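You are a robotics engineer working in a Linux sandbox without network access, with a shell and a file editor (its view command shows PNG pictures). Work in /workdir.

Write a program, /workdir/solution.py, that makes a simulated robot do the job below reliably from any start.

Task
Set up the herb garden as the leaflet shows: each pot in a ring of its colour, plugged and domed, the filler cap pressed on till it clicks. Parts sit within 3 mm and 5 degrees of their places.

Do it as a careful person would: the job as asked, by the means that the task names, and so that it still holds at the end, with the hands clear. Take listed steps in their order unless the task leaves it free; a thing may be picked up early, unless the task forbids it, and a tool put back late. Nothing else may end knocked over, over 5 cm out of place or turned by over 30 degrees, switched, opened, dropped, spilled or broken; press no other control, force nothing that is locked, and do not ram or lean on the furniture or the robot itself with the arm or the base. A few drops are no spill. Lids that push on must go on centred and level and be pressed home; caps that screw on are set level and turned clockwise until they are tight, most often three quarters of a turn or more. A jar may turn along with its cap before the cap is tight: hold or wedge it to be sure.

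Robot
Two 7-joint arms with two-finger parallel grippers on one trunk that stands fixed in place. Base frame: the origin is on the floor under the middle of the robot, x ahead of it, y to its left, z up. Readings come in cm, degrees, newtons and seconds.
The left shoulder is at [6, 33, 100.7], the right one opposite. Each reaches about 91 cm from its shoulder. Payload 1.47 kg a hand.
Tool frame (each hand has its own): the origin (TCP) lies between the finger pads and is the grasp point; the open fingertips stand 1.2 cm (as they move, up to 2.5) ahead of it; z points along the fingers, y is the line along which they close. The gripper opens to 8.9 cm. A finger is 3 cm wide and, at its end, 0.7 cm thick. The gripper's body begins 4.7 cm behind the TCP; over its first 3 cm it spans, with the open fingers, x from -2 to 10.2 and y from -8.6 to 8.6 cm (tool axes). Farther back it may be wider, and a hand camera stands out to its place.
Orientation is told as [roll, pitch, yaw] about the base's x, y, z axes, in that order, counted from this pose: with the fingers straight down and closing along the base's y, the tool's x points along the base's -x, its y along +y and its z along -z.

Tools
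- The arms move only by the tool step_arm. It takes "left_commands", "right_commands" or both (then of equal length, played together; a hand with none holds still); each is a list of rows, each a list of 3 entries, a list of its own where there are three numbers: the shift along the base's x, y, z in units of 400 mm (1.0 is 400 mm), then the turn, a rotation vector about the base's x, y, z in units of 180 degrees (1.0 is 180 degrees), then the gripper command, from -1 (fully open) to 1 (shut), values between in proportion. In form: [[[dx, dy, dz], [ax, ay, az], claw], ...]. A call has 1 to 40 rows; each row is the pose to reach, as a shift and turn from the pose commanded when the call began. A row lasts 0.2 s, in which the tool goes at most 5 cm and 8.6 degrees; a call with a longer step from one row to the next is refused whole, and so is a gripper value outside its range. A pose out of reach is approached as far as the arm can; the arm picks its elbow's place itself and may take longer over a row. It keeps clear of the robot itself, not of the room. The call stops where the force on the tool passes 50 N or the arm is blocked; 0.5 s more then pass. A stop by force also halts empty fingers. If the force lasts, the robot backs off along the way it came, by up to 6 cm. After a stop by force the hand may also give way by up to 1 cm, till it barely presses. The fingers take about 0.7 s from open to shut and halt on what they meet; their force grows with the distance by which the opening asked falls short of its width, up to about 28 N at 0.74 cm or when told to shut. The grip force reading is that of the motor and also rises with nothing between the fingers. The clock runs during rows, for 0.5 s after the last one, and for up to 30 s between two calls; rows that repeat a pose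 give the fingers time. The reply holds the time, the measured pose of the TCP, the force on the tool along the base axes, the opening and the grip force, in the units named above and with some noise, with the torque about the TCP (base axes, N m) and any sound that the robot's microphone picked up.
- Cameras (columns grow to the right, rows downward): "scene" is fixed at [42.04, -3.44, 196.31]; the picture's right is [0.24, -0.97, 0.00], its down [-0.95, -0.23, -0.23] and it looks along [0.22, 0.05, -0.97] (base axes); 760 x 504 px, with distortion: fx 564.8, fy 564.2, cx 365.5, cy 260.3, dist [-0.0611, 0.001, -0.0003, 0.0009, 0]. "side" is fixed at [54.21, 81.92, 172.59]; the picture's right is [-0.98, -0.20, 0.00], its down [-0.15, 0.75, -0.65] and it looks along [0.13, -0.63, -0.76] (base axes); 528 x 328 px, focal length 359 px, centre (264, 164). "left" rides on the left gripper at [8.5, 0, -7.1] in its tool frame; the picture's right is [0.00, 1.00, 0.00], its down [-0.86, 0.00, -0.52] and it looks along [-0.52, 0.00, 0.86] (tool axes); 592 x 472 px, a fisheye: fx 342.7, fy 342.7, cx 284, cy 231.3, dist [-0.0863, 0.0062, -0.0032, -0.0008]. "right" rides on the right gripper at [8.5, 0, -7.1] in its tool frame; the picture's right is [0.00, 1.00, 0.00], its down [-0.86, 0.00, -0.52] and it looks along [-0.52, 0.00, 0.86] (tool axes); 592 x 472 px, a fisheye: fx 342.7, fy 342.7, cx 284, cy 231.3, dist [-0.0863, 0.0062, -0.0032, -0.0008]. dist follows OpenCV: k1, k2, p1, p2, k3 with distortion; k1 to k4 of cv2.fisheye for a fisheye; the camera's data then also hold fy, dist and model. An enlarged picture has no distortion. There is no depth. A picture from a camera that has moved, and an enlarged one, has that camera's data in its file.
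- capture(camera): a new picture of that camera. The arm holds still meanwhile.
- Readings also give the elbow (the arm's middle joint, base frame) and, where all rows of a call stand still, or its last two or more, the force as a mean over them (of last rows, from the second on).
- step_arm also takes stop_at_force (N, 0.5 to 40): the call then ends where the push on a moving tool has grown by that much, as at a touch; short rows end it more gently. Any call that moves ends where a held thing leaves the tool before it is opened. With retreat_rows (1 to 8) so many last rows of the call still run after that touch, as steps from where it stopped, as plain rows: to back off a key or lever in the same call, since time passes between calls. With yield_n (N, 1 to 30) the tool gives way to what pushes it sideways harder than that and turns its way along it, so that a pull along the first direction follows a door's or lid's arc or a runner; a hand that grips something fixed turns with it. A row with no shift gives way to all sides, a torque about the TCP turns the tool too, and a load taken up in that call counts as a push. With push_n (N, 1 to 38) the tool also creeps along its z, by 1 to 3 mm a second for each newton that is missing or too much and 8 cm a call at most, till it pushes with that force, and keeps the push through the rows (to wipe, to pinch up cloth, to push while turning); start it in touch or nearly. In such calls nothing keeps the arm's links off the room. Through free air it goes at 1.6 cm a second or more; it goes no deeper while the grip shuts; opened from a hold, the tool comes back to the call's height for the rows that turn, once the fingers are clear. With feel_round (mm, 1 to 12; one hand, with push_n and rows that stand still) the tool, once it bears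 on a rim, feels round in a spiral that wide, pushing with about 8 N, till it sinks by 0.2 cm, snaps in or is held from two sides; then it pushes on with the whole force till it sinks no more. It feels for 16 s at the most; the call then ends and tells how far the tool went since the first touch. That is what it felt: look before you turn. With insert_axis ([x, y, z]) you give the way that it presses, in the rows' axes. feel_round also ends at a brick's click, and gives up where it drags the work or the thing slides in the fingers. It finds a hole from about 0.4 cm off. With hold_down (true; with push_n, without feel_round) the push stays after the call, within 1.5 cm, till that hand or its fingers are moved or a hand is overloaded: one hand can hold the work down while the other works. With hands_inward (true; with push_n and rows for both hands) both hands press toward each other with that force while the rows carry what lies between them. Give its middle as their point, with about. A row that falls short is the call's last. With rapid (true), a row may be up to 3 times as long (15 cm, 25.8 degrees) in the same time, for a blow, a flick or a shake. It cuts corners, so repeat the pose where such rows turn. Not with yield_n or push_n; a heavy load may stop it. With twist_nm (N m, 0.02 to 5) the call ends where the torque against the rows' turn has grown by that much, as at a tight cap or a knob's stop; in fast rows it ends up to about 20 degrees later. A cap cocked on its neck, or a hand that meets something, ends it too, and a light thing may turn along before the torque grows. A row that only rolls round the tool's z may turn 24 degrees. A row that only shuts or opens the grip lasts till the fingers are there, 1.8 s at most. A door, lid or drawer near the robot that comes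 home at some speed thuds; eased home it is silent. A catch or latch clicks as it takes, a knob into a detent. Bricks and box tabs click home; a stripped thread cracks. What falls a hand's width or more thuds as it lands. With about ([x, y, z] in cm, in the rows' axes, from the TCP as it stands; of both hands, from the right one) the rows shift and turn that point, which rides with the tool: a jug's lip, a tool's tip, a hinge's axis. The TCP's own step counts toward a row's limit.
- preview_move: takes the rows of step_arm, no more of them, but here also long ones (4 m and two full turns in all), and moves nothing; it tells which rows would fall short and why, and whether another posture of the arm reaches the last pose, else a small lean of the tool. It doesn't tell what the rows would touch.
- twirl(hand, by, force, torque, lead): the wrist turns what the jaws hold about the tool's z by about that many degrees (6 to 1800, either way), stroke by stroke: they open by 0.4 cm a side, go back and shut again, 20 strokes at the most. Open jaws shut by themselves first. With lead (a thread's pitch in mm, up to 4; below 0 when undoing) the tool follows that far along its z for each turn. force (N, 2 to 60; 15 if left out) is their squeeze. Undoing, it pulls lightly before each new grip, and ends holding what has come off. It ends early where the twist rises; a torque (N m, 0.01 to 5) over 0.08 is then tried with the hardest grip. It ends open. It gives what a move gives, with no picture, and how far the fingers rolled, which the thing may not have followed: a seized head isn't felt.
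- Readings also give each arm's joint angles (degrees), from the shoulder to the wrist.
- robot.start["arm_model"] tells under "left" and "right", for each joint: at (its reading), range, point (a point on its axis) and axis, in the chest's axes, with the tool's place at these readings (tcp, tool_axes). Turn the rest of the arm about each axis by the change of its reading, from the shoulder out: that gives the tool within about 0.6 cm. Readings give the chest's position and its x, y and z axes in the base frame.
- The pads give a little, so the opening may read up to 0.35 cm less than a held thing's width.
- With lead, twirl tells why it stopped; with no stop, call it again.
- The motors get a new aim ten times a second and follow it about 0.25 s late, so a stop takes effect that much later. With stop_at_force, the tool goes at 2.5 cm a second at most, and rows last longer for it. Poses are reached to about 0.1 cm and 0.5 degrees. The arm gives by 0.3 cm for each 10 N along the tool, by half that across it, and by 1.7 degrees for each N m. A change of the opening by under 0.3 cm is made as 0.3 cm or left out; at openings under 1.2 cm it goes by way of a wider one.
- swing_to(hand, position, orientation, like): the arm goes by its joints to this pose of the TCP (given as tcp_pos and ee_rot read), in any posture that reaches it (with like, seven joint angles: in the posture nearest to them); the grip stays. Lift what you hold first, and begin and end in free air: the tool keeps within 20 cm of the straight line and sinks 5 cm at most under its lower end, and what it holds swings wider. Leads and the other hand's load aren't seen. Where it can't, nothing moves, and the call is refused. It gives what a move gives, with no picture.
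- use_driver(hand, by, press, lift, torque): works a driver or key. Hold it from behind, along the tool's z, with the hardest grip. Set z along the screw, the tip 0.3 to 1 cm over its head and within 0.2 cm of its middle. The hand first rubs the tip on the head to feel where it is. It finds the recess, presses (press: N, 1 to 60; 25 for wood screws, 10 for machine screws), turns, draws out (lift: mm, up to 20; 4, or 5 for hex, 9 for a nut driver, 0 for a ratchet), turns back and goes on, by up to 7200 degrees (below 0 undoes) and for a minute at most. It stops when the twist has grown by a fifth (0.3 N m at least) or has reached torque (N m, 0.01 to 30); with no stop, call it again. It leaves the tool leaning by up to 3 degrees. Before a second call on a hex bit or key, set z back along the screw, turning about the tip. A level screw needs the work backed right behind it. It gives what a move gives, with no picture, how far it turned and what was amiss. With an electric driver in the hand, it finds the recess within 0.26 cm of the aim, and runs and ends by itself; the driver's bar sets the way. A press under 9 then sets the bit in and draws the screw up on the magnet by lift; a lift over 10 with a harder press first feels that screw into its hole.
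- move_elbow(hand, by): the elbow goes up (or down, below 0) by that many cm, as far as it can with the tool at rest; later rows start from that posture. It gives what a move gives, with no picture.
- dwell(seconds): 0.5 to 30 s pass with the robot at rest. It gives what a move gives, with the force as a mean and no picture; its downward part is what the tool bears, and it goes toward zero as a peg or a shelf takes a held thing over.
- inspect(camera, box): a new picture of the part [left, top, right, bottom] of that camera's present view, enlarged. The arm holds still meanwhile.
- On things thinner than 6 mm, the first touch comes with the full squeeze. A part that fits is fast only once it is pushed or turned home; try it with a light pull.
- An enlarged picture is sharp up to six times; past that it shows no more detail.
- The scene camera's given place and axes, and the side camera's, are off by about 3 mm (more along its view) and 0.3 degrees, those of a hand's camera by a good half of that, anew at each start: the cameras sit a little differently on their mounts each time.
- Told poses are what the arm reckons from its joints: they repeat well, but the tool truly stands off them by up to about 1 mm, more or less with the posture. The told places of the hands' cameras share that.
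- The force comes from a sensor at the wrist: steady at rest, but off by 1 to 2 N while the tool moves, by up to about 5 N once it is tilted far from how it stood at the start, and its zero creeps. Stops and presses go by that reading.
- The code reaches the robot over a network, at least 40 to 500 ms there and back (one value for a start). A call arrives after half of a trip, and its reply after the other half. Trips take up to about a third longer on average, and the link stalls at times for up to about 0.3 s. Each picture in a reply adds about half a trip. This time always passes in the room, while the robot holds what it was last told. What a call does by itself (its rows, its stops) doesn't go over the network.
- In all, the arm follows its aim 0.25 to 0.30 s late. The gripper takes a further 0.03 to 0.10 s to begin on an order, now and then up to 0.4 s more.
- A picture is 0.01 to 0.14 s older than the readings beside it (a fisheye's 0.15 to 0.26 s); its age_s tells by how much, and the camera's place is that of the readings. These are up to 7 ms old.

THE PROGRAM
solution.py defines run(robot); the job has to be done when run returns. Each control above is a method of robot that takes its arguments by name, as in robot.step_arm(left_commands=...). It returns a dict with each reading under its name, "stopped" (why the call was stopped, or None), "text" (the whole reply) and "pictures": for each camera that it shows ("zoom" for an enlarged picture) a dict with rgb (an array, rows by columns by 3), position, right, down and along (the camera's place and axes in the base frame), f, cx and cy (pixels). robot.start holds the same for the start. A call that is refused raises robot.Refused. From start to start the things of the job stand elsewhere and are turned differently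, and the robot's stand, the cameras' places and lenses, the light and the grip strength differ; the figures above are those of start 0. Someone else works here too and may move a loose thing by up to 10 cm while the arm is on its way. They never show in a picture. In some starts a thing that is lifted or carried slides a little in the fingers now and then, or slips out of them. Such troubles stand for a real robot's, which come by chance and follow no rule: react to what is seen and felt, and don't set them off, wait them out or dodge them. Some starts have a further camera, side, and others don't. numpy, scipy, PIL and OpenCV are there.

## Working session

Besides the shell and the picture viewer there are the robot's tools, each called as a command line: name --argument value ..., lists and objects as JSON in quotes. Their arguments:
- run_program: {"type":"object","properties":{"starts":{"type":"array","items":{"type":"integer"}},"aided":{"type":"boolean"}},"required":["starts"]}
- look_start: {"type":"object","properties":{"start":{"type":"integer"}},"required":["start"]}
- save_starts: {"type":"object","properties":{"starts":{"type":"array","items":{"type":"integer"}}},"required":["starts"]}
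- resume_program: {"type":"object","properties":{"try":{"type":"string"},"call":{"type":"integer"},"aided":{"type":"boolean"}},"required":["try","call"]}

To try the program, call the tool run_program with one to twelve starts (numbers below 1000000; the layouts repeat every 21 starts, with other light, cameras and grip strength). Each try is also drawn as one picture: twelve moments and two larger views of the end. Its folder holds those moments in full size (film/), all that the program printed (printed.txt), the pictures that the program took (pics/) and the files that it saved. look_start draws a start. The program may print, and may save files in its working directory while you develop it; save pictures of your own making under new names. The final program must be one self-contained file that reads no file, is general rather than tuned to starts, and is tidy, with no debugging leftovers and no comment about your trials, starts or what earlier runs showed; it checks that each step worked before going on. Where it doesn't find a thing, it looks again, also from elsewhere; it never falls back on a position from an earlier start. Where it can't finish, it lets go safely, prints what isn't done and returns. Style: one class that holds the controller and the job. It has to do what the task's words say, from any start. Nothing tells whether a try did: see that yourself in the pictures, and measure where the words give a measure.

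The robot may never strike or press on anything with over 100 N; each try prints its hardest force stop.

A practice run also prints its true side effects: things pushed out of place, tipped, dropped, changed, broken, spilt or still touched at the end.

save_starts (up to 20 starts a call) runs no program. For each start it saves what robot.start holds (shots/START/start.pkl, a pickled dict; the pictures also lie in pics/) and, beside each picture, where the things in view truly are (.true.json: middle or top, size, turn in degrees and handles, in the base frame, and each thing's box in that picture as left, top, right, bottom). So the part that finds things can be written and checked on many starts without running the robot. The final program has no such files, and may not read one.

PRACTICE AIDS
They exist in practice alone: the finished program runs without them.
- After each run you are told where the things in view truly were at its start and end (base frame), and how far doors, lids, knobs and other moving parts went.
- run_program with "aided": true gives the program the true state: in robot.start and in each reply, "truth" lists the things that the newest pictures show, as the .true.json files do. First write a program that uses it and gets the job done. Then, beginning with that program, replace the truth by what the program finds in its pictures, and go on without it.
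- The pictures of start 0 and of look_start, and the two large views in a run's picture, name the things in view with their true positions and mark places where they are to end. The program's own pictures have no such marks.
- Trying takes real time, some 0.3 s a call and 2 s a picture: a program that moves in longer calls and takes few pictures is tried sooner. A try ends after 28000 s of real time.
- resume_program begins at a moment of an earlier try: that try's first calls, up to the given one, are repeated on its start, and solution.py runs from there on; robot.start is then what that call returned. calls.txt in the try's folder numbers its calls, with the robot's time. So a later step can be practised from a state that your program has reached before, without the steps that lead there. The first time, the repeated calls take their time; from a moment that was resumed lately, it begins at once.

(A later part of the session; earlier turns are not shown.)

```bash
cd /workdir && cat dev/aided2.py
```

```text
import cv2
import numpy as np
from scipy.spatial.transform import Rotation

UP = np.array([0.0, 0.0, 1.0])


def turn(vector):
    """Rotation matrix of a rotation vector in degrees."""
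    return Rotation.from_rotvec(vector, degrees=True).as_matrix()


def circle(radius, height, at=(0.0, 0.0), count=48):
    a = np.arange(count) * 2 * np.pi / count
    return np.c_[at[0] + radius * np.cos(a), at[1] + radius * np.sin(a), np.full(count, height)]


def lathe(*profile):
    """Points of a convex body of revolution, from (radius, height) pairs."""
    return np.vstack([circle(r, h) for r, h in profile])


def corners(xs, ys, zs):
    return np.array([[x, y, z] for x in xs for y in ys for z in zs], float)


def project(pic, points):
    """Pixels of points given in the base frame."""
    d = np.asarray(points, float) - pic["position"]
    x, y, z = d @ pic["right"], d @ pic["down"], d @ pic["along"]
    k = pic.get("dist")
    if k is not None and pic["model"] == "fisheye":
        r = np.hypot(x, y) + 1e-9
        t = np.minimum(np.arctan2(r, z), 1.45)
        s = t * (1 + k[0] * t**2 + k[1] * t**4 + k[2] * t**6 + k[3] * t**8) / r
        u, v = x * s, y * s
    else:
        u, v = x / np.maximum(z, 0.1), y / np.maximum(z, 0.1)
        if k is not None:
            q = np.minimum(u * u + v * v, 2.0)
            s = 1 + k[0] * q + k[1] * q**2 + k[4] * q**3
            u, v = (u * s + 2 * k[2] * u * v + k[3] * (q + 2 * u * u),
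                    v * s + 2 * k[3] * u * v + k[2] * (q + 2 * v * v))
    return np.stack([pic["f"] * u + pic["cx"], pic.get("fy", pic["f"]) * v + pic["cy"]], -1)


def sample(image, pixels):
    pixels = pixels.astype(np.float32)
    return cv2.remap(image, pixels[..., 0], pixels[..., 1], cv2.INTER_LINEAR)


def contour(pic, shape, place, axes):
    """Points of a shape (in its own frame) that show as lines, their normals in the picture, and their kinds."""
    points, normals, kinds = [], [], []
    hulls = []
    for body in shape.get("bodies", ()):
        pixels = project(pic, place + body @ axes.T)
        order = cv2.convexHull(pixels.astype(np.float32), returnPoints=False)[:, 0]
        hulls.append((body[order], pixels[order]))
    for i, (ring, pixels) in enumerate(hulls):
        sides = np.roll(pixels, -1, 0) - pixels
        length = np.linalg.norm(sides, axis=1) + 1e-9
        ends = np.cumsum(length)
        count = shape.get("count", 60)
        at = (np.arange(count) + 0.5) * ends[-1] / count
        j = np.searchsorted(ends, at)
        share = ((at - ends[j]) / length[j] + 1)[:, None]
        own = ring[j] * (1 - share) + np.roll(ring, -1, 0)[j] * share
        seen = project(pic, place + own @ axes.T)
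        free = np.ones(count, bool)
        for other, (_, cover) in enumerate(hulls):
            if other != i:
                edge = np.roll(cover, -1, 0) - cover
                free &= ((seen[:, None] - cover) * edge[:, ::-1] * [1, -1]).sum(2).max(1) > 0
        points.append(own[free])
        normals.append((sides[j, ::-1] * [1, -1] / length[j, None])[free])
        kinds += [shape.get("outline", "edge")] * free.sum()
    for loop, kind in shape.get("marks", ()):
        pixels = project(pic, place + loop @ axes.T)
        along = np.roll(pixels, -1, 0) - np.roll(pixels, 1, 0)
        normal = along[:, ::-1] * [1, -1] / (np.linalg.norm(along, axis=1)[:, None] + 1e-9)
        points.append(loop)
        normals.append(normal * np.sign((normal * (pixels - pixels.mean(0))).sum()))
        kinds += [kind] * len(loop)
    return np.vstack(points), np.vstack(normals), np.array(kinds)


def find_lines(pic, pixels, normals, kinds, scale, reach):
    """How far (cm) along each normal the picture shows the wanted kind of line, and how clearly."""
    step = max(0.6, scale * 0.012)
    span = max(1, round(max(1.0, scale * 0.03) / step))
    half = int(reach * scale / step) + 2 * span + 2
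    offsets = np.arange(-half, half + 1) * step
    tangents = normals[:, ::-1] * [1, -1]
    path = pixels[:, None] + offsets[:, None] * normals[:, None]
    colour = sum(sample(pic["soft"], path + s * max(1.0, 0.05 * scale) * tangents[:, None]) for s in (-1, 0, 1)) / 3
    grey = colour.mean(2)
    level = grey.mean(1, keepdims=True) + 25
    ahead = lambda a, n=1: np.roll(a, -n * span, 1)
    behind = lambda a, n=1: np.roll(a, n * span, 1)
    tint = colour - 0.65 * grey[..., None]
    chroma = np.linalg.norm(colour - grey[..., None], axis=2)
    green = colour[..., 1] - colour[..., 0]
    response = {
        "edge": np.linalg.norm(ahead(tint) - behind(tint), axis=2),
        "dark": 0.6 * (ahead(grey) - behind(grey)),
        "tinted": behind(chroma) - ahead(chroma),
        "green": behind(green) - ahead(green),
        "bright": grey - np.maximum(ahead(grey, 2), behind(grey, 2)),
    }
    strength = np.zeros_like(grey)
    for kind, value in response.items():
        strength[kinds == kind] = (value / level)[kinds == kind]
    near = np.abs(offsets) <= reach * scale + step
    near[:2 * span + 1] = near[-2 * span - 1:] = False
    peak = (strength >= np.roll(strength, 1, 1)) & (strength > np.roll(strength, -1, 1)) & near
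    best = (np.maximum(strength, 0) * peak * np.exp(-0.6 * (offsets / (reach * scale + step))**2)).argmax(1)
    row = np.arange(len(best))
    a, b, c = (strength[row, np.clip(best + i, 0, len(offsets) - 1)] for i in (-1, 0, 1))
    fine = np.clip(0.5 * (a - c) / np.minimum(a - 2 * b + c, -1e-9), -0.5, 0.5)
    return (offsets[best] + fine * step) / scale, np.maximum(b, 0) * peak[row, best]


def fit(pic, shape, place, axes, freedom, reaches=(0.5, 0.3, 0.15, 0.1)):
    """Fit a shape to the lines of a picture.

    Each row of freedom is a shift (cm) and a turn (degrees) by which the pose may well be off.
    Gives the place, the axes and the share of the shape's visible lines that were found."""
    freedom = np.asarray(freedom, float)
    state = np.zeros(len(freedom))

    def pose(s):
        change = s @ freedom
        return place + change[:3], turn(change[3:]) @ axes

    def pixels_of(own, s):
        p, r = pose(s)
        return project(pic, p + own @ r.T)

    match = 0.0
    for reach in reaches:
        own, normals, kinds = contour(pic, shape, *pose(state))
        pixels = pixels_of(own, state)
        visible = sample(pic["clear"], pixels[None])[0] > 0.99
        if visible.sum() < max(10, 0.15 * len(visible)):
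            return place, axes, 0.0
        own, normals, kinds, pixels = own[visible], normals[visible], kinds[visible], pixels[visible]
        centre = pose(state)[0] + pose(state)[1] @ own.mean(0)
        scale = np.linalg.norm(project(pic, centre + 0.1 * pic["right"]) - project(pic, centre)) * 10
        offset, strength = find_lines(pic, pixels, normals, kinds, scale, reach)
        trust = np.clip((strength - 0.015) / 0.05, 0, 1)
        slopes = np.stack([((pixels_of(own, state + 0.01 * e) - pixels) * normals).sum(1) * 100 / scale
                           for e in np.eye(len(state))], 1)
        noise = max(0.025, 0.4 / scale)
        change = np.zeros(len(state))
        for width in np.geomspace(reach, max(noise, reach / 4), 5):
            weight = trust / (1 + ((offset - slopes @ change) / width)**2)**2 / (4 * noise)**2
            change = np.linalg.solve(slopes.T * weight @ slopes + np.eye(len(state)), slopes.T * weight @ offset - state)
        state = state + change
        match = float(np.mean(trust * (np.abs(offset - slopes @ change) < 2.2 * noise)))
    return *pose(state), match

import pickle,builtins
LOG=open('log.txt','w')
def print(*a): builtins.print(*a,file=LOG,flush=True)
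import numpy as np
from scipy.spatial.transform import Rotation
UP=np.array([0,0,1.])
R0=np.diag([-1.,1,-1])
SH={'left':np.array([6,33,100.7]),'right':np.array([6,-33,100.7])}
def turn(v): return Rotation.from_rotvec(v,degrees=True).as_matrix()
def rotvec(M): return Rotation.from_matrix(M).as_rotvec(degrees=True)
def tool(az,tilt):
    az,t=np.radians([az,tilt]); h=np.array([np.cos(az),np.sin(az),0])
    z=h*np.sin(t)-UP*np.cos(t); x=h*np.cos(t)+UP*np.sin(t)
    return np.c_[x,np.cross(z,x),z]
def tip(w): return np.interp(w,[3.2,4.3,5.2,7,8.9],[2.35,2.3,2.15,1.8,1.2])
def radial(h,c): return np.degrees(np.arctan2(c[1]-SH[h][1],c[0]-6))
def slack(h,p,R):
    d=(SH[h]-(p-24.7*R[:,2]))@R
    return 64.87-np.hypot(d[2],np.hypot(d[0],d[1])-7.6)
def block(xs,ys,zs,step):
    g=[np.linspace(a,b,max(2,int(np.ceil(abs(b-a)/step))+1)) for a,b in(xs,ys,zs)]
    P=np.stack(np.meshgrid(*g,indexing='ij'),-1)
    keep=np.ones(P.shape[:3],bool); keep[1:-1,1:-1,1:-1]=False
    return P[keep]
def hand_points(w):
    t=tip(w); h=w/2
    f=np.vstack([block((-1.5,1.5),(h,h+.73),(t-3.9,t-.1),.5),block((-.8,.8),(h+.73,h+1.3),(t-3.9,t-.8),.5),block((-1,1),(h+.5,h+1.9),(t-5.1,t-3.9),.7),block((-1.2,1.2),(h+1.9,h+3.4),(t-6.5,t-5.3),1),block((-1.2,1.2),(h+3.4,min(h+4.8,8.6)),(t-8,t-6.5),1)])
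    return np.vstack([f,f*[1,-1,1],block((-2,2.7),(-5.2,5.2),(-9,-4.7),1.5),block((-5.9,-3.3),(-3,3),(-12.2,-8.2),1.5),block((6,11),(-2.5,2.5),(-10,-6),2)])
def clearance(P,obs):
    if not len(obs): return 9
    obs=np.array(obs); a=np.linalg.norm(P[:,None,:2]-obs[:,:2],axis=2)-obs[:,2]+obs[:,4]; b=P[:,2:]-obs[:,3]+obs[:,4]
    return (np.hypot(np.maximum(a,0),np.maximum(b,0))+np.minimum(np.maximum(a,b),0)-obs[:,4]).min()
KIND={'pot':dict(w=4.25,r=2.6,h=4.3,low=3.25,round=.6,open=5.9),'plug':dict(w=3.26,r=1.65,h=5.1,low=4.1,round=0,open=4.9),'dome':dict(w=5.06,r=2.58,h=4.55,low=1.3,round=1.5,open=6.5),'cap':dict(w=3.06,r=1.53,h=1.9,low=.35,round=0,open=4.4),'deck':dict(w=2.1,r=1.05,h=2.7,low=.7,round=0,open=4.5)}
def grip_pose(kind,foot,az,tilt,lead):
    k=KIND[kind]; R=tool(az,tilt)
    corner=R@[-1.25,0,tip(k['w'])-.3]-.3*UP
    return foot+k['low']*UP-lead*tool(az,0)[:,0]-corner,R
class Lost(Exception): pass
class Job:
    def __init__(s,robot):
        s.r=robot; s.last=robot.start; s.g={'left':-1.,'right':-1.}; s.aim={h:s.pose(h) for h in SH}; s.log=[]; s.truth=robot.start['truth']; s.home=set(); s.held=None
    def pose(s,h): return np.array(s.last[h+'_tcp_pos']),Rotation.from_euler('xyz',s.last[h+'_ee_rot'],degrees=True).as_matrix()@R0
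    def note(s,tag,h,r):
        p,R=s.pose(h); a,Ra=s.aim[h]
        print(tag,h[0],np.round(a,2),'err',np.round(p-a,2),np.round(rotvec(R@Ra.T),1),'w',r[h+'_width'],r[h+'_grip_force'],'F',r[h+'_wrist_force'],np.round(r[h+'_joint angles']).astype(int),'t',r['clock'],r['stopped'] or '',r.get('sound') or '')
        if 'sound' in r['text'] or 'heard' in r['text']: print('   SOUND',{k:v for k,v in r.items() if 'sound' in k or 'heard' in k},r['text'][-200:].replace('\n',' | '))
        if s.held:
            t=s.near(s.held[0],p,r.get('truth')); c=np.array([*t['centre'][:2],t['foot_top_z'][0]]) if t else p; print('      rel',np.round(c-p-R@s.held[1],2),t and t.get('tilt'),np.round(c,1))
    def go(s,tag,h,p=None,R=None,w=None,step=4.5,extra=0,**k):
        p0,Ra=s.aim[h]; p=p0 if p is None else np.array(p,float); R=Ra if R is None else R
        if w is not None: s.g[h]=float(np.clip(1-2*w/8.9,-1,1))
        d=p-p0; rv=rotvec(R@Ra.T); n=int(max(1,np.ceil(np.linalg.norm(d)/step),np.ceil(np.linalg.norm(rv)/8)))
        r=s.last=s.r.step_arm(**{h+'_commands':[[list(d*min(i,n)/n/40),list(rv*min(i,n)/n/180),s.g[h]] for i in range(1,n+1+extra)]},**k)
        s.aim[h]=(p,R); s.note(tag,h,r)
        if r['stopped']: s.aim[h]=s.pose(h)
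        if r['stopped'] and 'force on the tool changed' not in r['stopped']:
            print('!!! ODD',r['stopped'])
            if s.held: raise Lost()
        return r
    def swing(s,h,p,R):
        like=[radial(h,p)*(-1 if h=='left' else 1),20,0,110,0,30,0]
        r=s.last=s.r.swing_to(hand=h,position=[float(x) for x in p],orientation=[float(x) for x in Rotation.from_matrix(R@R0).as_euler('xyz',degrees=True)],like=like); s.aim[h]=(np.array(p,float),R); s.note('swing',h,r)
    def travel(s,tag,h,p,R,z,**k):
        a=s.aim[h][0]
        if a[2]<z-.2: s.go(tag+'^',h,[a[0],a[1],z])
        s.go(tag+'>',h,[p[0],p[1],max(z,p[2])],R,**k)
        if p[2]<z: s.go(tag+'v',h,p,R,extra=1)
    def park(s,h):
        if h in s.home: return
        c=np.array([34,62 if h=='left' else -62,108]); a=s.aim[h][0]
        if a[2]<100: s.go('up',h,[a[0]-4,a[1],102])
        s.swing(h,c,tool(radial(h,c),30)); s.home.add(h)
    def use(s,h):
        s.park('left' if h=='right' else 'right'); s.home.discard(h)
    def cam_now(s,h):
        st=s.r.start; p=dict(st['pictures'][h]); Ra=Rotation.from_euler('xyz',st[h+'_ee_rot'],degrees=True).as_matrix()@R0
        pb,Rb=s.pose(h); M=Rb@Ra.T; p['position']=pb+M@(p['position']-st[h+'_tcp_pos'])
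        for k in('right','down','along'): p[k]=M@p[k]
        return p
    def zoom(s,tag,h,P,**info):
        uv=project(s.cam_now(h),P); lo=np.maximum(uv.min(0),0); hi=np.minimum(uv.max(0),[592,472])
        return s.keep(tag,h,s.r.inspect(camera=h,box=[int(lo[0]),int(lo[1]),int(hi[0]),int(hi[1])]),**info)
    def keep(s,tag,h,r,**info):
        s.log.append(dict(tag=tag,cam=h,pic=list(r['pictures'].values())[0],state={k:v for k,v in s.last.items() if k not in('pictures','arm_model','truth')},truth=r.get('truth'),**info)); s.truth=r['truth']; return r
    def near(s,name,c,truth=None):
        T=[t for t in (truth or s.truth) if name in t['name']]
        return min(T,key=lambda t:np.linalg.norm(np.array(t['centre'][:2])-c[:2])) if T else None
    def show(s,tag,name,c):
        t=s.near(name,c); print('   ==',tag,None if t is None else (t['name'],np.round(np.array(t['centre'][:2])-c[:2],2),round(t['foot_top_z'][0]-c[2],2),t['foot_top_z'],t.get('tilt'),t.get('yaw'))); return t
    def obstacles(s,skip=None):
        return [[*q['at'][:2],KIND[q['kind']]['r'],q['at'][2]+KIND[q['kind']]['h'],KIND[q['kind']]['round']] for q in s.parts if q is not skip]+s.fixed
    def plan(s,q,goal,hands=('left','right')):
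        kind=q['kind']; k=KIND[kind]; best=None
        for h in hands:
            for tilt in(20,25,30,35,40,45,50,55):
              for lead in((.4,1.) if kind in('cap','dome') else (.3,)):
                cost=abs(tilt-30)*.02+lead*.2+(0 if h==hands[0] else .3); azs=[]
                for foot,w in((q['at'],k['open']),(goal,k['w']+.7)):
                    obs=[o for o in s.obstacles(q) if .9<np.hypot(*(o[:2]-foot[:2]))<18]; P=hand_points(w); c=(1e9,0,0)
                    for off in range(-40,41,10):
                        az=radial(h,foot)+off; p,R=grip_pose(kind,foot,az,tilt,lead)
                        if min(slack(h,p,R),slack(h,[p[0],p[1],96],R))<.8: continue
                        cl=clearance(p+P@R.T,obs); c=min(c,(abs(off)*.01+max(0,.7-cl)*4,az,cl))
                    cost+=c[0]; azs.append(c[1:])
                if best is None or cost<best[0]: best=(cost,h,tilt,lead,azs)
        print('PLAN',kind,np.round(q['at'],1),np.round(goal,1),best[1:4],round(best[0],2),np.round(best[4],2).tolist()); return best
    def sq(s,c,h): return [[c[0]+i*h,c[1]+j*h,c[2]] for i in(-1,1) for j in(-1,1)]
    def transfer(s,q,goal,plan):
        _,h,tilt,lead,((a0,_),(a1,_))=plan; kind=q['kind']; k=KIND[kind]; s.use(h); name=q['name']
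        p,R=grip_pose(kind,q['at'],a0,tilt,lead)
        s.travel('to',h,p+6*UP,R,96,w=k['open'])
        s.zoom('hover',h,s.sq(q['at']+k['h']*UP,7),kind=kind)
        t=s.show('hover',name,q['at'])
        if t and np.linalg.norm(np.array(t['centre'][:2])-q['at'][:2])<11:
            if np.linalg.norm(np.array(t['centre'][:2])-q['at'][:2])>.5: print('!!! MOVED')
            q['at']=np.array([*t['centre'][:2],t['foot_top_z'][0]])
        p,R=grip_pose(kind,q['at'],a0,tilt,lead)
        s.go('pre',h,p+3*UP); s.go('down',h,p,step=1,stop_at_force=6)
        s.go('grip',h,w=k['w']-.45)
        pm,Rm=s.pose(h); rel=(q['at']-pm)@Rm; s.held=(name,rel) if kind!='cap' else None
        s.go('lift',h,p+3*UP,step=1.5)
        t=s.near(name,q['at'],s.last['truth']); print('   == lifted',t and (t['centre'],t['foot_top_z'],t.get('tilt')))
        p,R=grip_pose(kind,goal,a1,tilt,lead); up={'pot':4,'plug':5.2,'dome':3.4,'cap':2,'deck':2}[kind]
        s.travel('carry',h,p+up*UP,R,p[2]-goal[2]+s.top+1.5)
        pm,Rm=s.pose(h); foot=pm+Rm@rel
        s.zoom('held',h,s.sq(goal+(k['h']+up)*UP*.5,8),kind=kind,foot=foot,goal=goal)
        t=s.show('held',name,foot)
        s.go('in',h,p-.4*UP,step=.4,stop_at_force=4)
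        print('   == stop dz',round(s.pose(h)[0][2]-p[2],2))
        if kind=='cap':
            s.zoom('set',h,s.sq(goal,6),kind=kind); s.show('set',name,goal)
        s.held=None; s.go('open',h,w=k['w']+.7)
        s.go('away',h,s.aim[h][0]+6*UP,step=2,extra=1)
        s.zoom('placed',h,s.sq(goal+2*UP,8),kind=kind,goal=goal)
        t=s.show('placed',name,goal); q['at']=np.array([*t['centre'][:2],t['foot_top_z'][0]]) if t else goal
        return h,a1,tilt
    def attempt(s,q,goal,plan):
        try: return s.transfer(q,goal,plan)
        except Lost:
            h=plan[1]; s.last=s.r.dwell(seconds=2); s.note('dwell',h,s.last); s.held=None; s.go('up',h,s.aim[h][0]+6*UP,w=8.9); s.keep('lost',h,s.r.capture(camera=h)); s.park(h); s.keep('lost','scene',s.r.capture(camera='scene'))
            print('LOST',[(t['name'],t['centre'],t.get('tilt')) for t in s.truth if t['name']==q['name']])
    def run(s):
        for h in SH:
            s.park(h); s.go('still',h,extra=1); p,R=s.pose(h); s.zoom('fingers',h,[p+R@[x,y,z] for x in(-2,2) for y in(-5.5,5.5) for z in(-2,2)])
        s.keep('scene','scene',s.r.capture(camera='scene')); T=list(s.truth)
        tank=s.near('tank',np.zeros(3)); deck=s.near('deck',np.zeros(3))
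        cam=s.log[-1]['pic']
        for y in(-45,-30,0,30):
            c=np.array([tank['centre'][0]-16,tank['centre'][1]+y,78])-cam['position']; u,v=cam['f']*(c@cam['right'])/(c@cam['along'])+cam['cx'],cam['f']*(c@cam['down'])/(c@cam['along'])+cam['cy']
            s.keep('tile','scene',s.r.inspect(camera='scene',box=[int(max(0,u-90)),int(max(0,v-75)),int(min(760,u+90)),int(min(504,v+75))]))
            T+=[t for t in s.truth if not any(t['name']==o['name'] and np.linalg.norm(np.subtract(t['centre'],o['centre']))<1 for o in T)]
        s.parts=[dict(name=t['name'],kind=k,at=np.array([*t['centre'][:2],t['foot_top_z'][0]])) for t in T for k,n in(('pot','net pot'),('plug','plug'),('dome','dome'),('cap','cap')) if n in t['name']]
        print(len(s.parts),[t for t in T if 'cap' in t['name']])
        s.fixed=[]
        # deck
        h='left'; s.use(h); Rd=turn([0,0,deck['yaw']+90]); Rt=turn([0,0,tank['yaw']+90])
        knob=np.array([*deck['centre'][:2],78.2])+Rd@[0,-1.75,0]; goal=np.array([*tank['centre'][:2],81.5])+Rt@[0,-1.75,0]
        az=-8; az1=az+tank['yaw']-deck['yaw']
        for tilt in range(20,60,3):
            if min(slack(h,grip_pose('deck',f+dz*UP,a,tilt,.8)[0],tool(a,tilt)) for f,a in((knob,az),(goal,az1)) for dz in(0,6))>.8: break
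        p,R=grip_pose('deck',knob,az,tilt,.8); print('deck tilt',tilt)
        s.travel('to',h,p+9*UP,R,98,w=4.5); s.zoom('deck',h,[knob+[i*8,j*13+1.75,0] for i in(-1,1) for j in(-1,1)]); t=s.show('deck','deck',knob)
        if np.linalg.norm(np.subtract(t['centre'],deck['centre']))>.5: print('!!! MOVED deck',t['centre'],t['yaw'],deck['centre']); return
        s.go('pre',h,p+3*UP); s.go('down',h,p,step=1,stop_at_force=6); s.go('grip',h,w=1.2)
        s.go('lift',h,p+6*UP,step=1,extra=1); s.keep('deckup',h,s.r.capture(camera=h)); s.show('deck up','deck',knob)
        p,R=grip_pose('deck',goal,az1,tilt,.8)
        s.go('carry',h,p+2.8*UP,R,step=3,extra=1); s.keep('deckover',h,s.r.capture(camera=h)); s.zoom('deckover',h,[goal+[i*9,j*14+1.75,0] for i in(-1,1) for j in(-1,1)]); s.show('deck over','deck',np.array([*tank['centre'][:2],81.5]))
        p=p-.5*UP; c=np.array([*tank['centre'][:2],80.4])+Rt@[-7.75,-13,0]; M=turn(Rt@[2,-3.2,0])
        at=lambda d,M:(c+Rt@d+M@(p-c),M@R)
        s.go('A',h,*at([.35,.35,1.7],M),step=1); s.go('B',h,*at([.35,.35,.55],M),step=.4,stop_at_force=6); s.show('B','deck',np.array([*tank['centre'][:2],80.4]))
        s.go('C',h,*at([-.15,-.15,.55],M),step=.15,extra=1); print('T',s.last[h+'_wrist_torque'],s.near('tank',p,s.last['truth'])['centre'])
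        s.go('D',h,*at([-.15,-.15,.55],np.eye(3)),step=.2,extra=1); print('T',s.last[h+'_wrist_torque'],s.near('tank',p,s.last['truth'])['centre'])
        s.go('in',h,*at([0,0,-.4],np.eye(3)),step=.2,stop_at_force=6); print('   == stop dz',s.pose(h)[0][2]-p[2])
        s.go('open',h,w=4.); s.go('away',h,s.aim[h][0]+9*UP,step=2,extra=1); s.zoom('seated',h,[goal+[i*9,j*14+1.75,0] for i in(-1,1) for j in(-1,1)])
        d=s.show('deck seated','deck',np.array([*tank['centre'][:2],81.5])); s.show('tank','tank',np.array(tank['centre']))
        top=d['foot_top_z'][1]-2.8; Rd=turn([0,0,d['yaw']+90]); on=lambda u,v:np.array([*d['centre'][:2],top])+Rd@[v,-u,0]
        s.fixed=[[*on(1.75,0)[:2],1.05,top+2.8,0]]+[[*on(u,v)[:2],1.5,81.5,0] for u in np.arange(-12,12.1,2) for v in(-6.75,6.75)]; s.top=top+2.8
        slots=[(on(u,v),c) for v,cs in((3.9,('green','yellow','purple')),(-3.9,('purple','green','yellow'))) for u,c in zip((-9.5,-2,5.5),cs)]
        slots=[slots[i] for i in(0,2,5,3,4)]
        for kind,dz in(('pot',-2.8),('plug',-2.3),('dome',.3)):
            if kind=='dome': s.top=top+4.9
            for at,c in slots:
                C=[q for q in s.parts if q['kind']==kind and not q.get('done') and (kind!='pot' or c in q['name'])]
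                if not C: continue
                q=max(C,key=lambda q:q['at'][1]); goal=at+dz*UP; plan=s.plan(q,goal)
                if plan[0]>1e6:
                    spot=s.spot.copy(); s.attempt(q,spot,s.plan(q,spot)); plan=s.plan(q,goal)
                if kind=='plug' and abs(q['at'][1]-tank['centre'][1])<4: s.spot=q['at'].copy()
                q['done']=True; s.attempt(q,goal,plan)
        h='right'; s.use(h); c=np.array([tank['centre'][0]-17.5,tank['centre'][1]-49,76.4]); s.travel('to',h,c+[-2,0,12],tool(radial(h,c),30),96,w=8.9)
        pic=s.zoom('cap',h,s.sq(c,10))['pictures']['zoom']; im=pic['rgb'].astype(int); v,u=np.nonzero((im[...,2]>im[...,0]*1.6+10)&(im[...,2]>im[...,1]*1.15)); C=[]
        if len(u)>500:
            d=pic['along']+pic['right']*(np.median(u)-pic['cx'])/pic['f']+pic['down']*(np.median(v)-pic['cy'])/pic['f']; c=pic['position']+d*(78.3-pic['position'][2])/d[2]-1.9*UP
            pic=dict(pic,soft=cv2.GaussianBlur(pic['rgb'].astype(np.float32),(0,0),.8),clear=np.ones(im.shape[:2],np.float32))
            c,_,m=fit(pic,dict(bodies=[lathe((1.53,0),(1.53,1.9))]),c,np.eye(3),np.diag([.5,.5,.02,0,0,0])[:3]); print('cap',c,m)
            C=[dict(name='cap',kind='cap',at=c)]; s.parts+=C
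        if C:
            q=C[0]; goal=on(10.75,-4)+.1*UP; h,az,tilt=s.transfer(q,goal,s.plan(q,goal,('right',)))
            s.go('shut',h,w=0); R=tool(az,tilt); p=q['at']+1.9*UP-(R@[-1.25,0,2.05]-.3*UP)
            s.go('pre',h,p+.8*UP,R); s.go('touch',h,p-1.2*UP,step=.2,stop_at_force=3)
            for i in range(7):
                r=s.go('press',h,s.aim[h][0]-.2*UP,extra=1); print('   cap top',round(s.pose(h)[0][2]-p[2]+2,2),r['text'].replace('\n',' | ')[-120:])
                if 'click' in r['text'] or r[h+'_wrist_force'][2]>38: break
            s.go('away',h,s.aim[h][0]+7*UP,w=6,extra=1); s.zoom('pressed',h,s.sq(goal,7)); s.show('pressed','cap',goal)
        for h in SH: s.park(h)
        s.keep('end','scene',s.r.capture(camera='scene'))
def run(robot):
    j=Job(robot)
    try: j.run()
    finally: pickle.dump(dict(log=j.log),open('log.pkl','wb'))
```

View /workdir/start0/pics/000_scene.png

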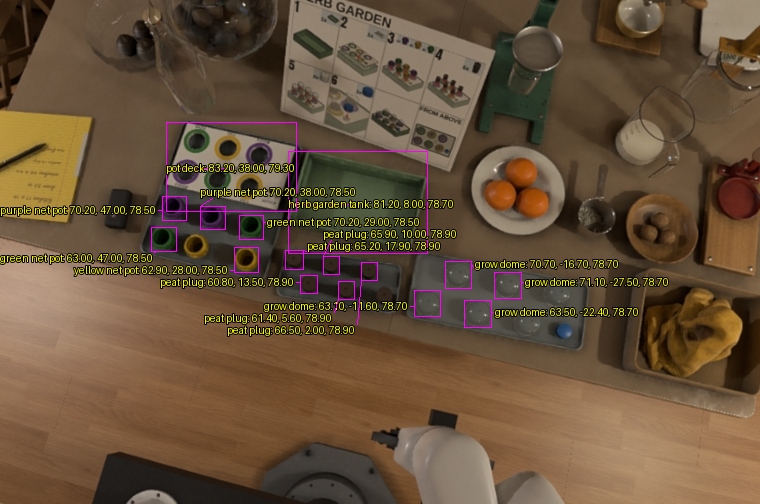

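```bash
cd /workdir && cat dev/t2.py dev/t3.py dev/u.py dev/s1.py dev/s2.py dev/s3.py dev/show.py dev/sheet.py dev/kin.py; ls runs/009_start0 runs/009_start0/film
```

```text
from dbg import *
def fingers(g,w):
    t1,h1,t2,h2,th,rc,y1=g
    B=[]
    for s in(-1,1):
        pts=[]
        for y,tip,hw in((0,t1,h1),(y1,t2,h2),(th,t2,h2)):
            pts+=[[x,s*(w/2+y),z] for x,z in [(sx*(hw-rc+rc*np.sin(a)),tip-rc+rc*np.cos(a)) for sx in(-1,1) for a in np.linspace(0,np.pi/2,4)]+[(-hw,tip-3.9),(hw,tip-3.9)]]
        B.append(np.array(pts))
    return dict(bodies=B,outline='dark',count=120)
def deck(g,ex=None):
    u0,du,v,r=g[:4]
    return dict(marks=[(circle(r,0,(i*v,-(u0+j*du)),96),'tinted') for i in(-1,1) for j in(0,1,2)],bodies=[corners((-7.75,7.75),(-13,13),(0,-g[4]))],count=100)
if __name__=='__main__':
    obs=[];dk=[]
    for s,log,T in logs():
        for e in log:
            if e['tag']=='fingers':
                pic=prep(e['pic']); p,R=toolpose(e['state'],e['cam'])
                v=project(pic,p+R@[0,4.4,-.9])[1]; pic['clear'][int(v):]=0
                obs.append([pic,p,R,free(.3,.3,.3,0,0,0),e['state'][e['cam']+'_width']])
            if e['tag']=='deck' and 'dist' not in e['pic']:
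                t=T[1]; dk.append([prep(e['pic']),np.array([*t['centre'][:2],78.2]),turn([0,0,t['yaw']+90]),free(.4,.4,.4,.3,.3,.5),s])
    g=refine(fingers,[1.1,1.45,1.2,1.55,.7,.3,.2],obs,5,gs=.1)
    gd=refine(deck,[-9.4,7.5,3.9,3,.5],dk,4)
    for s,log,T in logs():
        e=[e for e in log if e['tag']=='fingers'][0]
        pic=prep(e['pic']); p,R=toolpose(e['state'],e['cam']); v=project(pic,p+R@[0,4.4,-.9])[1]; pic['clear'][int(v):]=0
        p2,R2,m=fit(pic,fingers(g,e['state']['left_width']),p,R,free(.5,.5,.5,0,0,0),(0.7,0.5,.3,.15,.1))
        d=np.array([pic['right'],pic['down'],pic['along']])@(p-p2)
        for e in log:
            if e['tag']=='deck':
                t=T[1]; c=np.array([*t['centre'][:2],78.2]); Rt=turn([0,0,t['yaw']+90])
                a=fit(prep(e['pic']),deck(gd),c,Rt,free(.5,.5,.5,1,1,1)); b=fit(prep(e['pic'],d),deck(gd),c,Rt,free(.5,.5,.5,1,1,1))
                print(s,np.round(d,2),round(m,2),'raw',np.round(a[0]-c,2),'cal',np.round(b[0]-c,2),np.round(Rotation.from_matrix(b[1]@Rt.T).as_rotvec(degrees=True),2),round(b[2],2))
from dbg import *
from t2 import fingers
import pickle
GF=[1.12,1.446,1.229,1.565,.726,.3,.233]
def cal(log,cam):
    e=[e for e in log if e['tag']=='fingers' and e['cam']==cam][0]
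    pic=prep(e['pic']); p,R=toolpose(e['state'],cam); v=project(pic,p+R@[0,4.4,-.9])[1]; pic['clear'][int(v):]=0
    p2,R2,m=fit(pic,fingers(GF,e['state'][cam+'_width']),p,R,free(.5,.5,.5,0,0,0),(0.7,0.5,.3,.15,.1))
    return np.array([pic['right'],pic['down'],pic['along']])@(p-p2)
def mask(pic,st,cam):
    p,R=toolpose(st,cam); w=st[cam+'_width']
    for s in(-1,1):
        P=corners((-1.7,1.7),(s*(w/2-.15),s*(w/2+1.5)),(1.4,-3)); h=cv2.convexHull(project(pic,p+P@R.T).astype(np.float32)); cv2.fillConvexPoly(pic['clear'],h.astype(np.int32),0)
    return pic
def pot(g,ex=None):
    rc,ri,rf,hf=g
    return dict(marks=[(circle(rc,4.3),'edge'),(circle(ri,4.3),'edge'),(circle(rf,hf),'edge')])
def plug(g,ex=None):
    return dict(bodies=[lathe((g[0],0),(g[1],2.6),(g[1],5.1))],marks=[(circle(g[2],5.1,count=16),'dark')])
def dome(g,ex=None):
    return dict(marks=[(circle(g[0],g[1]),'bright'),(circle(g[2],g[3],count=16),'dark')])
def cap(g,ex=None):
    return dict(bodies=[lathe((g[0],0),(g[0],g[1]))],marks=[(circle(g[0],g[1]),'edge')])
if __name__=='__main__':
    O={k:[] for k in('pot','plug','dome','cap')}
    for s,log,T in logs():
        d={c:cal(log,c) for c in('left','right')}; print(s,np.round(d['left'],2),np.round(d['right'],2))
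        for e in log:
            if e['tag'] in('pot','plug','dome'):
                pic=mask(prep(e['pic'],d[e['cam']]),e['state'],e['cam'])
                for t in T:
                    if {'pot':'net pot','plug':'plug','dome':'dome'}[e['tag']] in t['name']:
                        c=np.array([*t['centre'][:2],t['foot_top_z'][0]]); uv=project(pic,c+[0,0,3])
                        if np.abs(uv-296).max()<(110 if e['tag']=='pot' else 250): O[e['tag']].append([pic,c,np.eye(3),free(.2,.2,.02,0,0,0),s])
    for k,mk,g0 in(('pot',pot,[2.15,1.85,2.6,3.1]),('plug',plug,[1.33,1.65,.3]),('dome',dome,[2.56,.2,.35,4.6])):
        print(k,len(O[k])); g=refine(mk,g0,O[k],4,gs=.15)
        E=[]
        for pic,c,R,fr,s in O[k]:
            p,R2,m=fit(pic,mk(g),c,R,free(.5,.5,.02,0,0,0)); q,_,_=fit(pic,mk(g),c,R,free(.5,.5,.5,0,0,0)); E.append([*(p-c)[:2],q[2]-c[2],m])
        E=np.array(E); print('mean',E.mean(0).round(3),'sd',E.std(0).round(3),'min match',E[:,3].min())
    print([ (t['name'],t['size'],t['foot_top_z']) for t in T])
import sys,pickle,glob,json,time; sys.path.insert(0,'/workdir/dev')
from p1 import *
from sheet import sheet
def draw(pic,shape,p,R,im=None,k=1,col=(0,0,255)):
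    if im is None: im=cv2.resize(np.clip(pic['rgb'][...,::-1]*1.4,0,255).astype(np.uint8),None,fx=k,fy=k,interpolation=cv2.INTER_CUBIC)
    own,n,_=contour(pic,shape,p,R)
    for u,v in (project(pic,p+own@R.T)+.5)*k-.5: cv2.circle(im,(int(u*8),int(v*8)),8,col,-1,cv2.LINE_AA,3)
    return im
def load(pat):
    for f in sorted(glob.glob('/workdir/runs/'+pat+'/log.pkl')): yield f.split('/')[-2],pickle.load(open(f,'rb'))['log']
def foot(t): return np.array([*t['centre'][:2],t['foot_top_z'][0]])
def toolpose(st,h): return np.array(st[h+'_tcp_pos']),Rotation.from_euler('xyz',st[h+'_ee_rot'],degrees=True).as_matrix()@np.diag([-1.,1,-1])
from u import *
# tank and deck in the scene picture
for f in sorted(glob.glob('/workdir/shots/*/start.pkl'),key=lambda f:int(f.split('/')[-2])):
    st=pickle.load(open(f,'rb')); T=json.load(open(glob.glob(f[:-9]+'pics/*scene.true.json')[0])); T=T['things']; pic=prepared(st['pictures']['scene']); t0=time.time(); o=''
    for t,shape,cols,z in((T[0],TANK,['sage'],81.5),(T[1],DECK,POT_COLOURS,78.2)):
        S=search(pic,shape,cols,np.array([75,20,z]),45,[(z,turn(a*UP)) for a in range(-24,25,3)],.25)
        if not S: o+=' none'; continue
        r=fit([pic],shape,S[0][1],S[0][2],slack(1,.1,0,3),(.7,.5,.3,.3)); far=[s[0] for s in S if apart(s[1],S[0][1])>4]
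        o+=f" | {S[0][0]:.2f} next {far[0] if far else 0:.2f} m {r.match:.2f} {np.round(r.place[:2]-t['centre'][:2],1)} {azimuth_of(r.axes[:,0])-t['yaw']-90:.1f}"
    print(f.split('/')[-2],o,round(time.time()-t0,1))
from u import *
K=[('pot','green'),('pot','yellow'),('pot','purple'),('plug','brown'),('dome',None),('cap','blue')]
N=[2,2,2,6,6,1]
def distinct(S,d=2.5):
    out=[]
    for s in sorted(S,key=lambda s:-s[0]):
        if all(apart(s[1],o[1])>d for o in out): out.append(s)
    return out
for name,L in [] if __name__!="__main__" else load('007*'):
    T=pickle.load(open(f'/workdir/runs/{name}/log.pkl','rb'))['truth']; tank=foot(T[0]); tiles=[prepared(e['pic']) for e in L if e['tag']=='tile']; t0=time.time(); o=''
    for (k,c),n in zip(K,N):
        S=[]
        for pic,y in zip(tiles,(-36,-12,12,36,60)):
            for s in distinct(search(pic,SHAPES[k],[c] if c else None,np.array([70,y,78.]),22,[(76.3,LEVEL)]))[:12]:
                if abs(s[1][1]-y)<13 and abs(s[1][0]-tank[0]+7)<22: S.append((s[0],s[1],fit([pic],SHAPES[k],s[1],s[2],slack(.4,.05)).match))
        S=distinct(S); tr=[foot(t) for t in T if (k in t['name'] and (k!='pot' or c in t['name']))]
        miss=sum(not any(apart(q,s[1])<2 for s in S[:n]) for q in tr)
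        o+=f"\n   {c or k} miss {miss} true {min(s[0] for s in S[:n]):.2f}/{min(s[2] for s in S[:n]):.2f} false "+' '.join(f"{s[0]:.2f}/{s[2]:.2f}@{np.round(s[1]-tank)[:2]}" for s in S[n:n+2])
    print(name,round(scale_at(tiles[2],tank),1),round(time.time()-t0,1),o)
from u import *
from s2 import distinct
import p1
gr=float(sys.argv[1]); ims=[]
for name,L in list(load('007*'))+list(load('00[89]*')):
    T=[e for e in L if e['tag']=='scene'][0]['truth']; tank=foot(T[0]); tiles=[prepared(e['pic']) for e in L if e['tag']=='tile']; t0=time.time()
    S=[]
    for pic in tiles:
        c=pic['position']+pic['along']*(78-pic['position'][2])/pic['along'][2]
        d=pic['along']+pic['right']*(380-pic['cx'])/pic['f']+pic['down']*(252-pic['cy'])/pic['f']; c=pic['position']+d*(78-pic['position'][2])/d[2]
        for s in distinct(search(pic,SHAPES['dome'],['pale'],c,22,[(76.3,LEVEL)],gr))[:12]:
            uv=project(pic,s[1]+[0,0,1]); m=3*scale_at(pic,c)
            if abs(s[1][0]-tank[0]+7)<22 and m<uv[0]<760-m and m<uv[1]<505-m: S.append((s[0],s[1],fit([pic],SHAPES['dome'],s[1],s[2],slack(.4,.05)).match))
    S=distinct(S); tr=[foot(t) for t in T if 'dome' in t['name']]
    print(name,round(scale_at(tiles[2],tank),1),'miss',sum(not any(apart(q,s[1])<2 for s in S[:6]) for q in tr),' '.join(f"{s[0]:.2f}/{s[2]:.2f}" for s in S[:6]),'false',' '.join(f"{s[0]:.2f}/{s[2]:.2f}@{np.round(s[1]-tank)[:2]}" for s in S[6:8]))
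import sys,pickle,cv2,numpy as np
sys.path.insert(0,'/workdir/dev')
from sheet import sheet
# show.py run cols width idx...
L=pickle.load(open(sys.argv[1]+'/log.pkl','rb'))['log']
if len(sys.argv)==2:
    print(' '.join(f"{i}:{e['tag']}" for i,e in enumerate(L))); sys.exit()
ims=[]
for a in sys.argv[4:]:
    for i in ([int(a)] if a.lstrip('-').isdigit() else [i for i,e in enumerate(L) if e['tag']==a]):
        im=np.clip(L[i]['pic']['rgb'][...,::-1]*1.25,0,255).astype(np.uint8).copy(); cv2.putText(im,f"{i} {L[i]['tag']}",(5,22),0,.8,(0,255,255),2); ims.append(im)
sheet('/workdir/v/a.png',ims,int(sys.argv[2]),int(sys.argv[3]))
import sys,cv2,numpy as np,os
def sheet(out,files,cols=3,w=None):
    ims=[]
    for f in files:
        im=cv2.imread(f) if isinstance(f,str) else f
        if w: im=cv2.resize(im,(w,int(im.shape[0]*w/im.shape[1])),interpolation=cv2.INTER_AREA)
        if isinstance(f,str): cv2.putText(im,os.path.basename(f)[:-4],(5,15),0,.5,(0,255,255),1)
        ims.append(im)
    H=max(i.shape[0] for i in ims); W=max(i.shape[1] for i in ims)
    rows=-(-len(ims)//cols); S=np.zeros((rows*H,cols*W,3),np.uint8)
    for k,i in enumerate(ims): S[k//cols*H:k//cols*H+i.shape[0],k%cols*W:k%cols*W+i.shape[1]]=i
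    cv2.imwrite(out,S)
if __name__=='__main__':
    sheet(sys.argv[1],sys.argv[4:],int(sys.argv[2]),int(sys.argv[3]))
import numpy as np, pickle
from scipy.spatial.transform import Rotation as Rot
from scipy.optimize import least_squares
class Arm:
    def __init__(s,m,chest):
        s.at=np.radians(m['at']); s.rng=np.radians(m['range']); s.p=np.array(m['point'])+chest
        s.a=np.array(m['axis']); s.a/=np.linalg.norm(s.a,axis=1)[:,None]
        s.tcp=np.array(m['tcp'])+chest; s.R=np.array(m['tool_axes']).T
    def fk(s,q,all=False):
        R=np.eye(3); t=np.zeros(3); pts=[]
        for i in range(7):
            pts.append(R@s.p[i]+t)
            Ri=Rot.from_rotvec(s.a[i]*(q[i]-s.at[i])).as_matrix()
            t=t+R@(s.p[i]-Ri@s.p[i]); R=R@Ri
        if all: return R@s.tcp+t,R@s.R,pts
        return R@s.tcp+t,R@s.R
    def ik(s,p,R,q0):
        def f(q):
            a,b=s.fk(q); return np.r_[a-p,20*Rot.from_matrix(b@R.T).as_rotvec(),0.01*(q-q0)]
        r=least_squares(f,np.clip(q0,s.rng[:,0]+.02,s.rng[:,1]-.02),bounds=(s.rng[:,0]+.01,s.rng[:,1]-.01))
        return r.x,np.linalg.norm(r.fun[:6])
def tool(az,tilt):
    az,t=np.radians([az,tilt]); h=np.array([np.cos(az),np.sin(az),0]); up=np.array([0,0,1.])
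    z=h*np.sin(t)-up*np.cos(t); x=h*np.cos(t)+up*np.sin(t)
    return np.c_[x,np.cross(z,x),z]
if __name__=='__main__':
    st=pickle.load(open('shots/1/start.pkl','rb'))
    for side in ('left','right'):
        A=Arm(st['arm_model'][side],np.array(st['chest position']))
        p,R,pts=A.fk(np.zeros(7),True); print(side,np.round(p,2),np.round(R,2)); print(np.round(pts,2))
        for q4 in range(0,130,10):
            q=np.zeros(7); q[3]=np.radians(q4); p,R,pts=A.fk(q,True); print(q4,round(np.linalg.norm(pts[4]-pts[0]),2),end='; ')
        print()
    A=Arm(st['arm_model']['left'],np.array(st['chest position']))
    for z in (78,82,86,92):
      for tilt in (0,10,20,30,40,50,60,70):
        q=np.radians([0,30,0,80,0,80,0.]); 
        for x in np.arange(60,105,0.5):
            q2,e=A.ik(np.array([x,33,z]),tool(0,tilt),q)
            if e>0.05: break
            q=q2
        print(z,tilt,'reach',x-0.5-6,np.round(np.degrees(q)))
runs/009_start0:
calls.txt
film
film.png
log.pkl
log.txt
pics
printed.txt
solution.py

runs/009_start0/film:
00_0s.png
01_22s.png
02_40s.png
03_66s.png
04_90s.png
05_108s.png
06_137s.png
07_164s.png
08_206s.png
09_256s.png
10_301s.png
11_365s.png
```

```bash
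cd /workdir && python3 dev/show.py runs/009_start0 | head -c 1500; python3 dev/show.py runs/009_start0 4 400 7 8 10 11 12 13 14 27 28 29 51 52
```

```text
0:fingers 1:fingers 2:scene 3:tile 4:tile 5:tile 6:tile 7:deck 8:deckup 9:deckover 10:deckover 11:seated 12:hover 13:held 14:placed 15:hover 16:held 17:placed 18:hover 19:held 20:placed 21:hover 22:held 23:placed 24:hover 25:held 26:placed 27:hover 28:held 29:placed 30:hover 31:held 32:placed 33:hover 34:held 35:placed 36:hover 37:held 38:placed 39:hover 40:held 41:placed 42:hover 43:held 44:placed 45:hover 46:held 47:placed 48:hover 49:held 50:placed 51:hover 52:held 53:placed 54:cap
```

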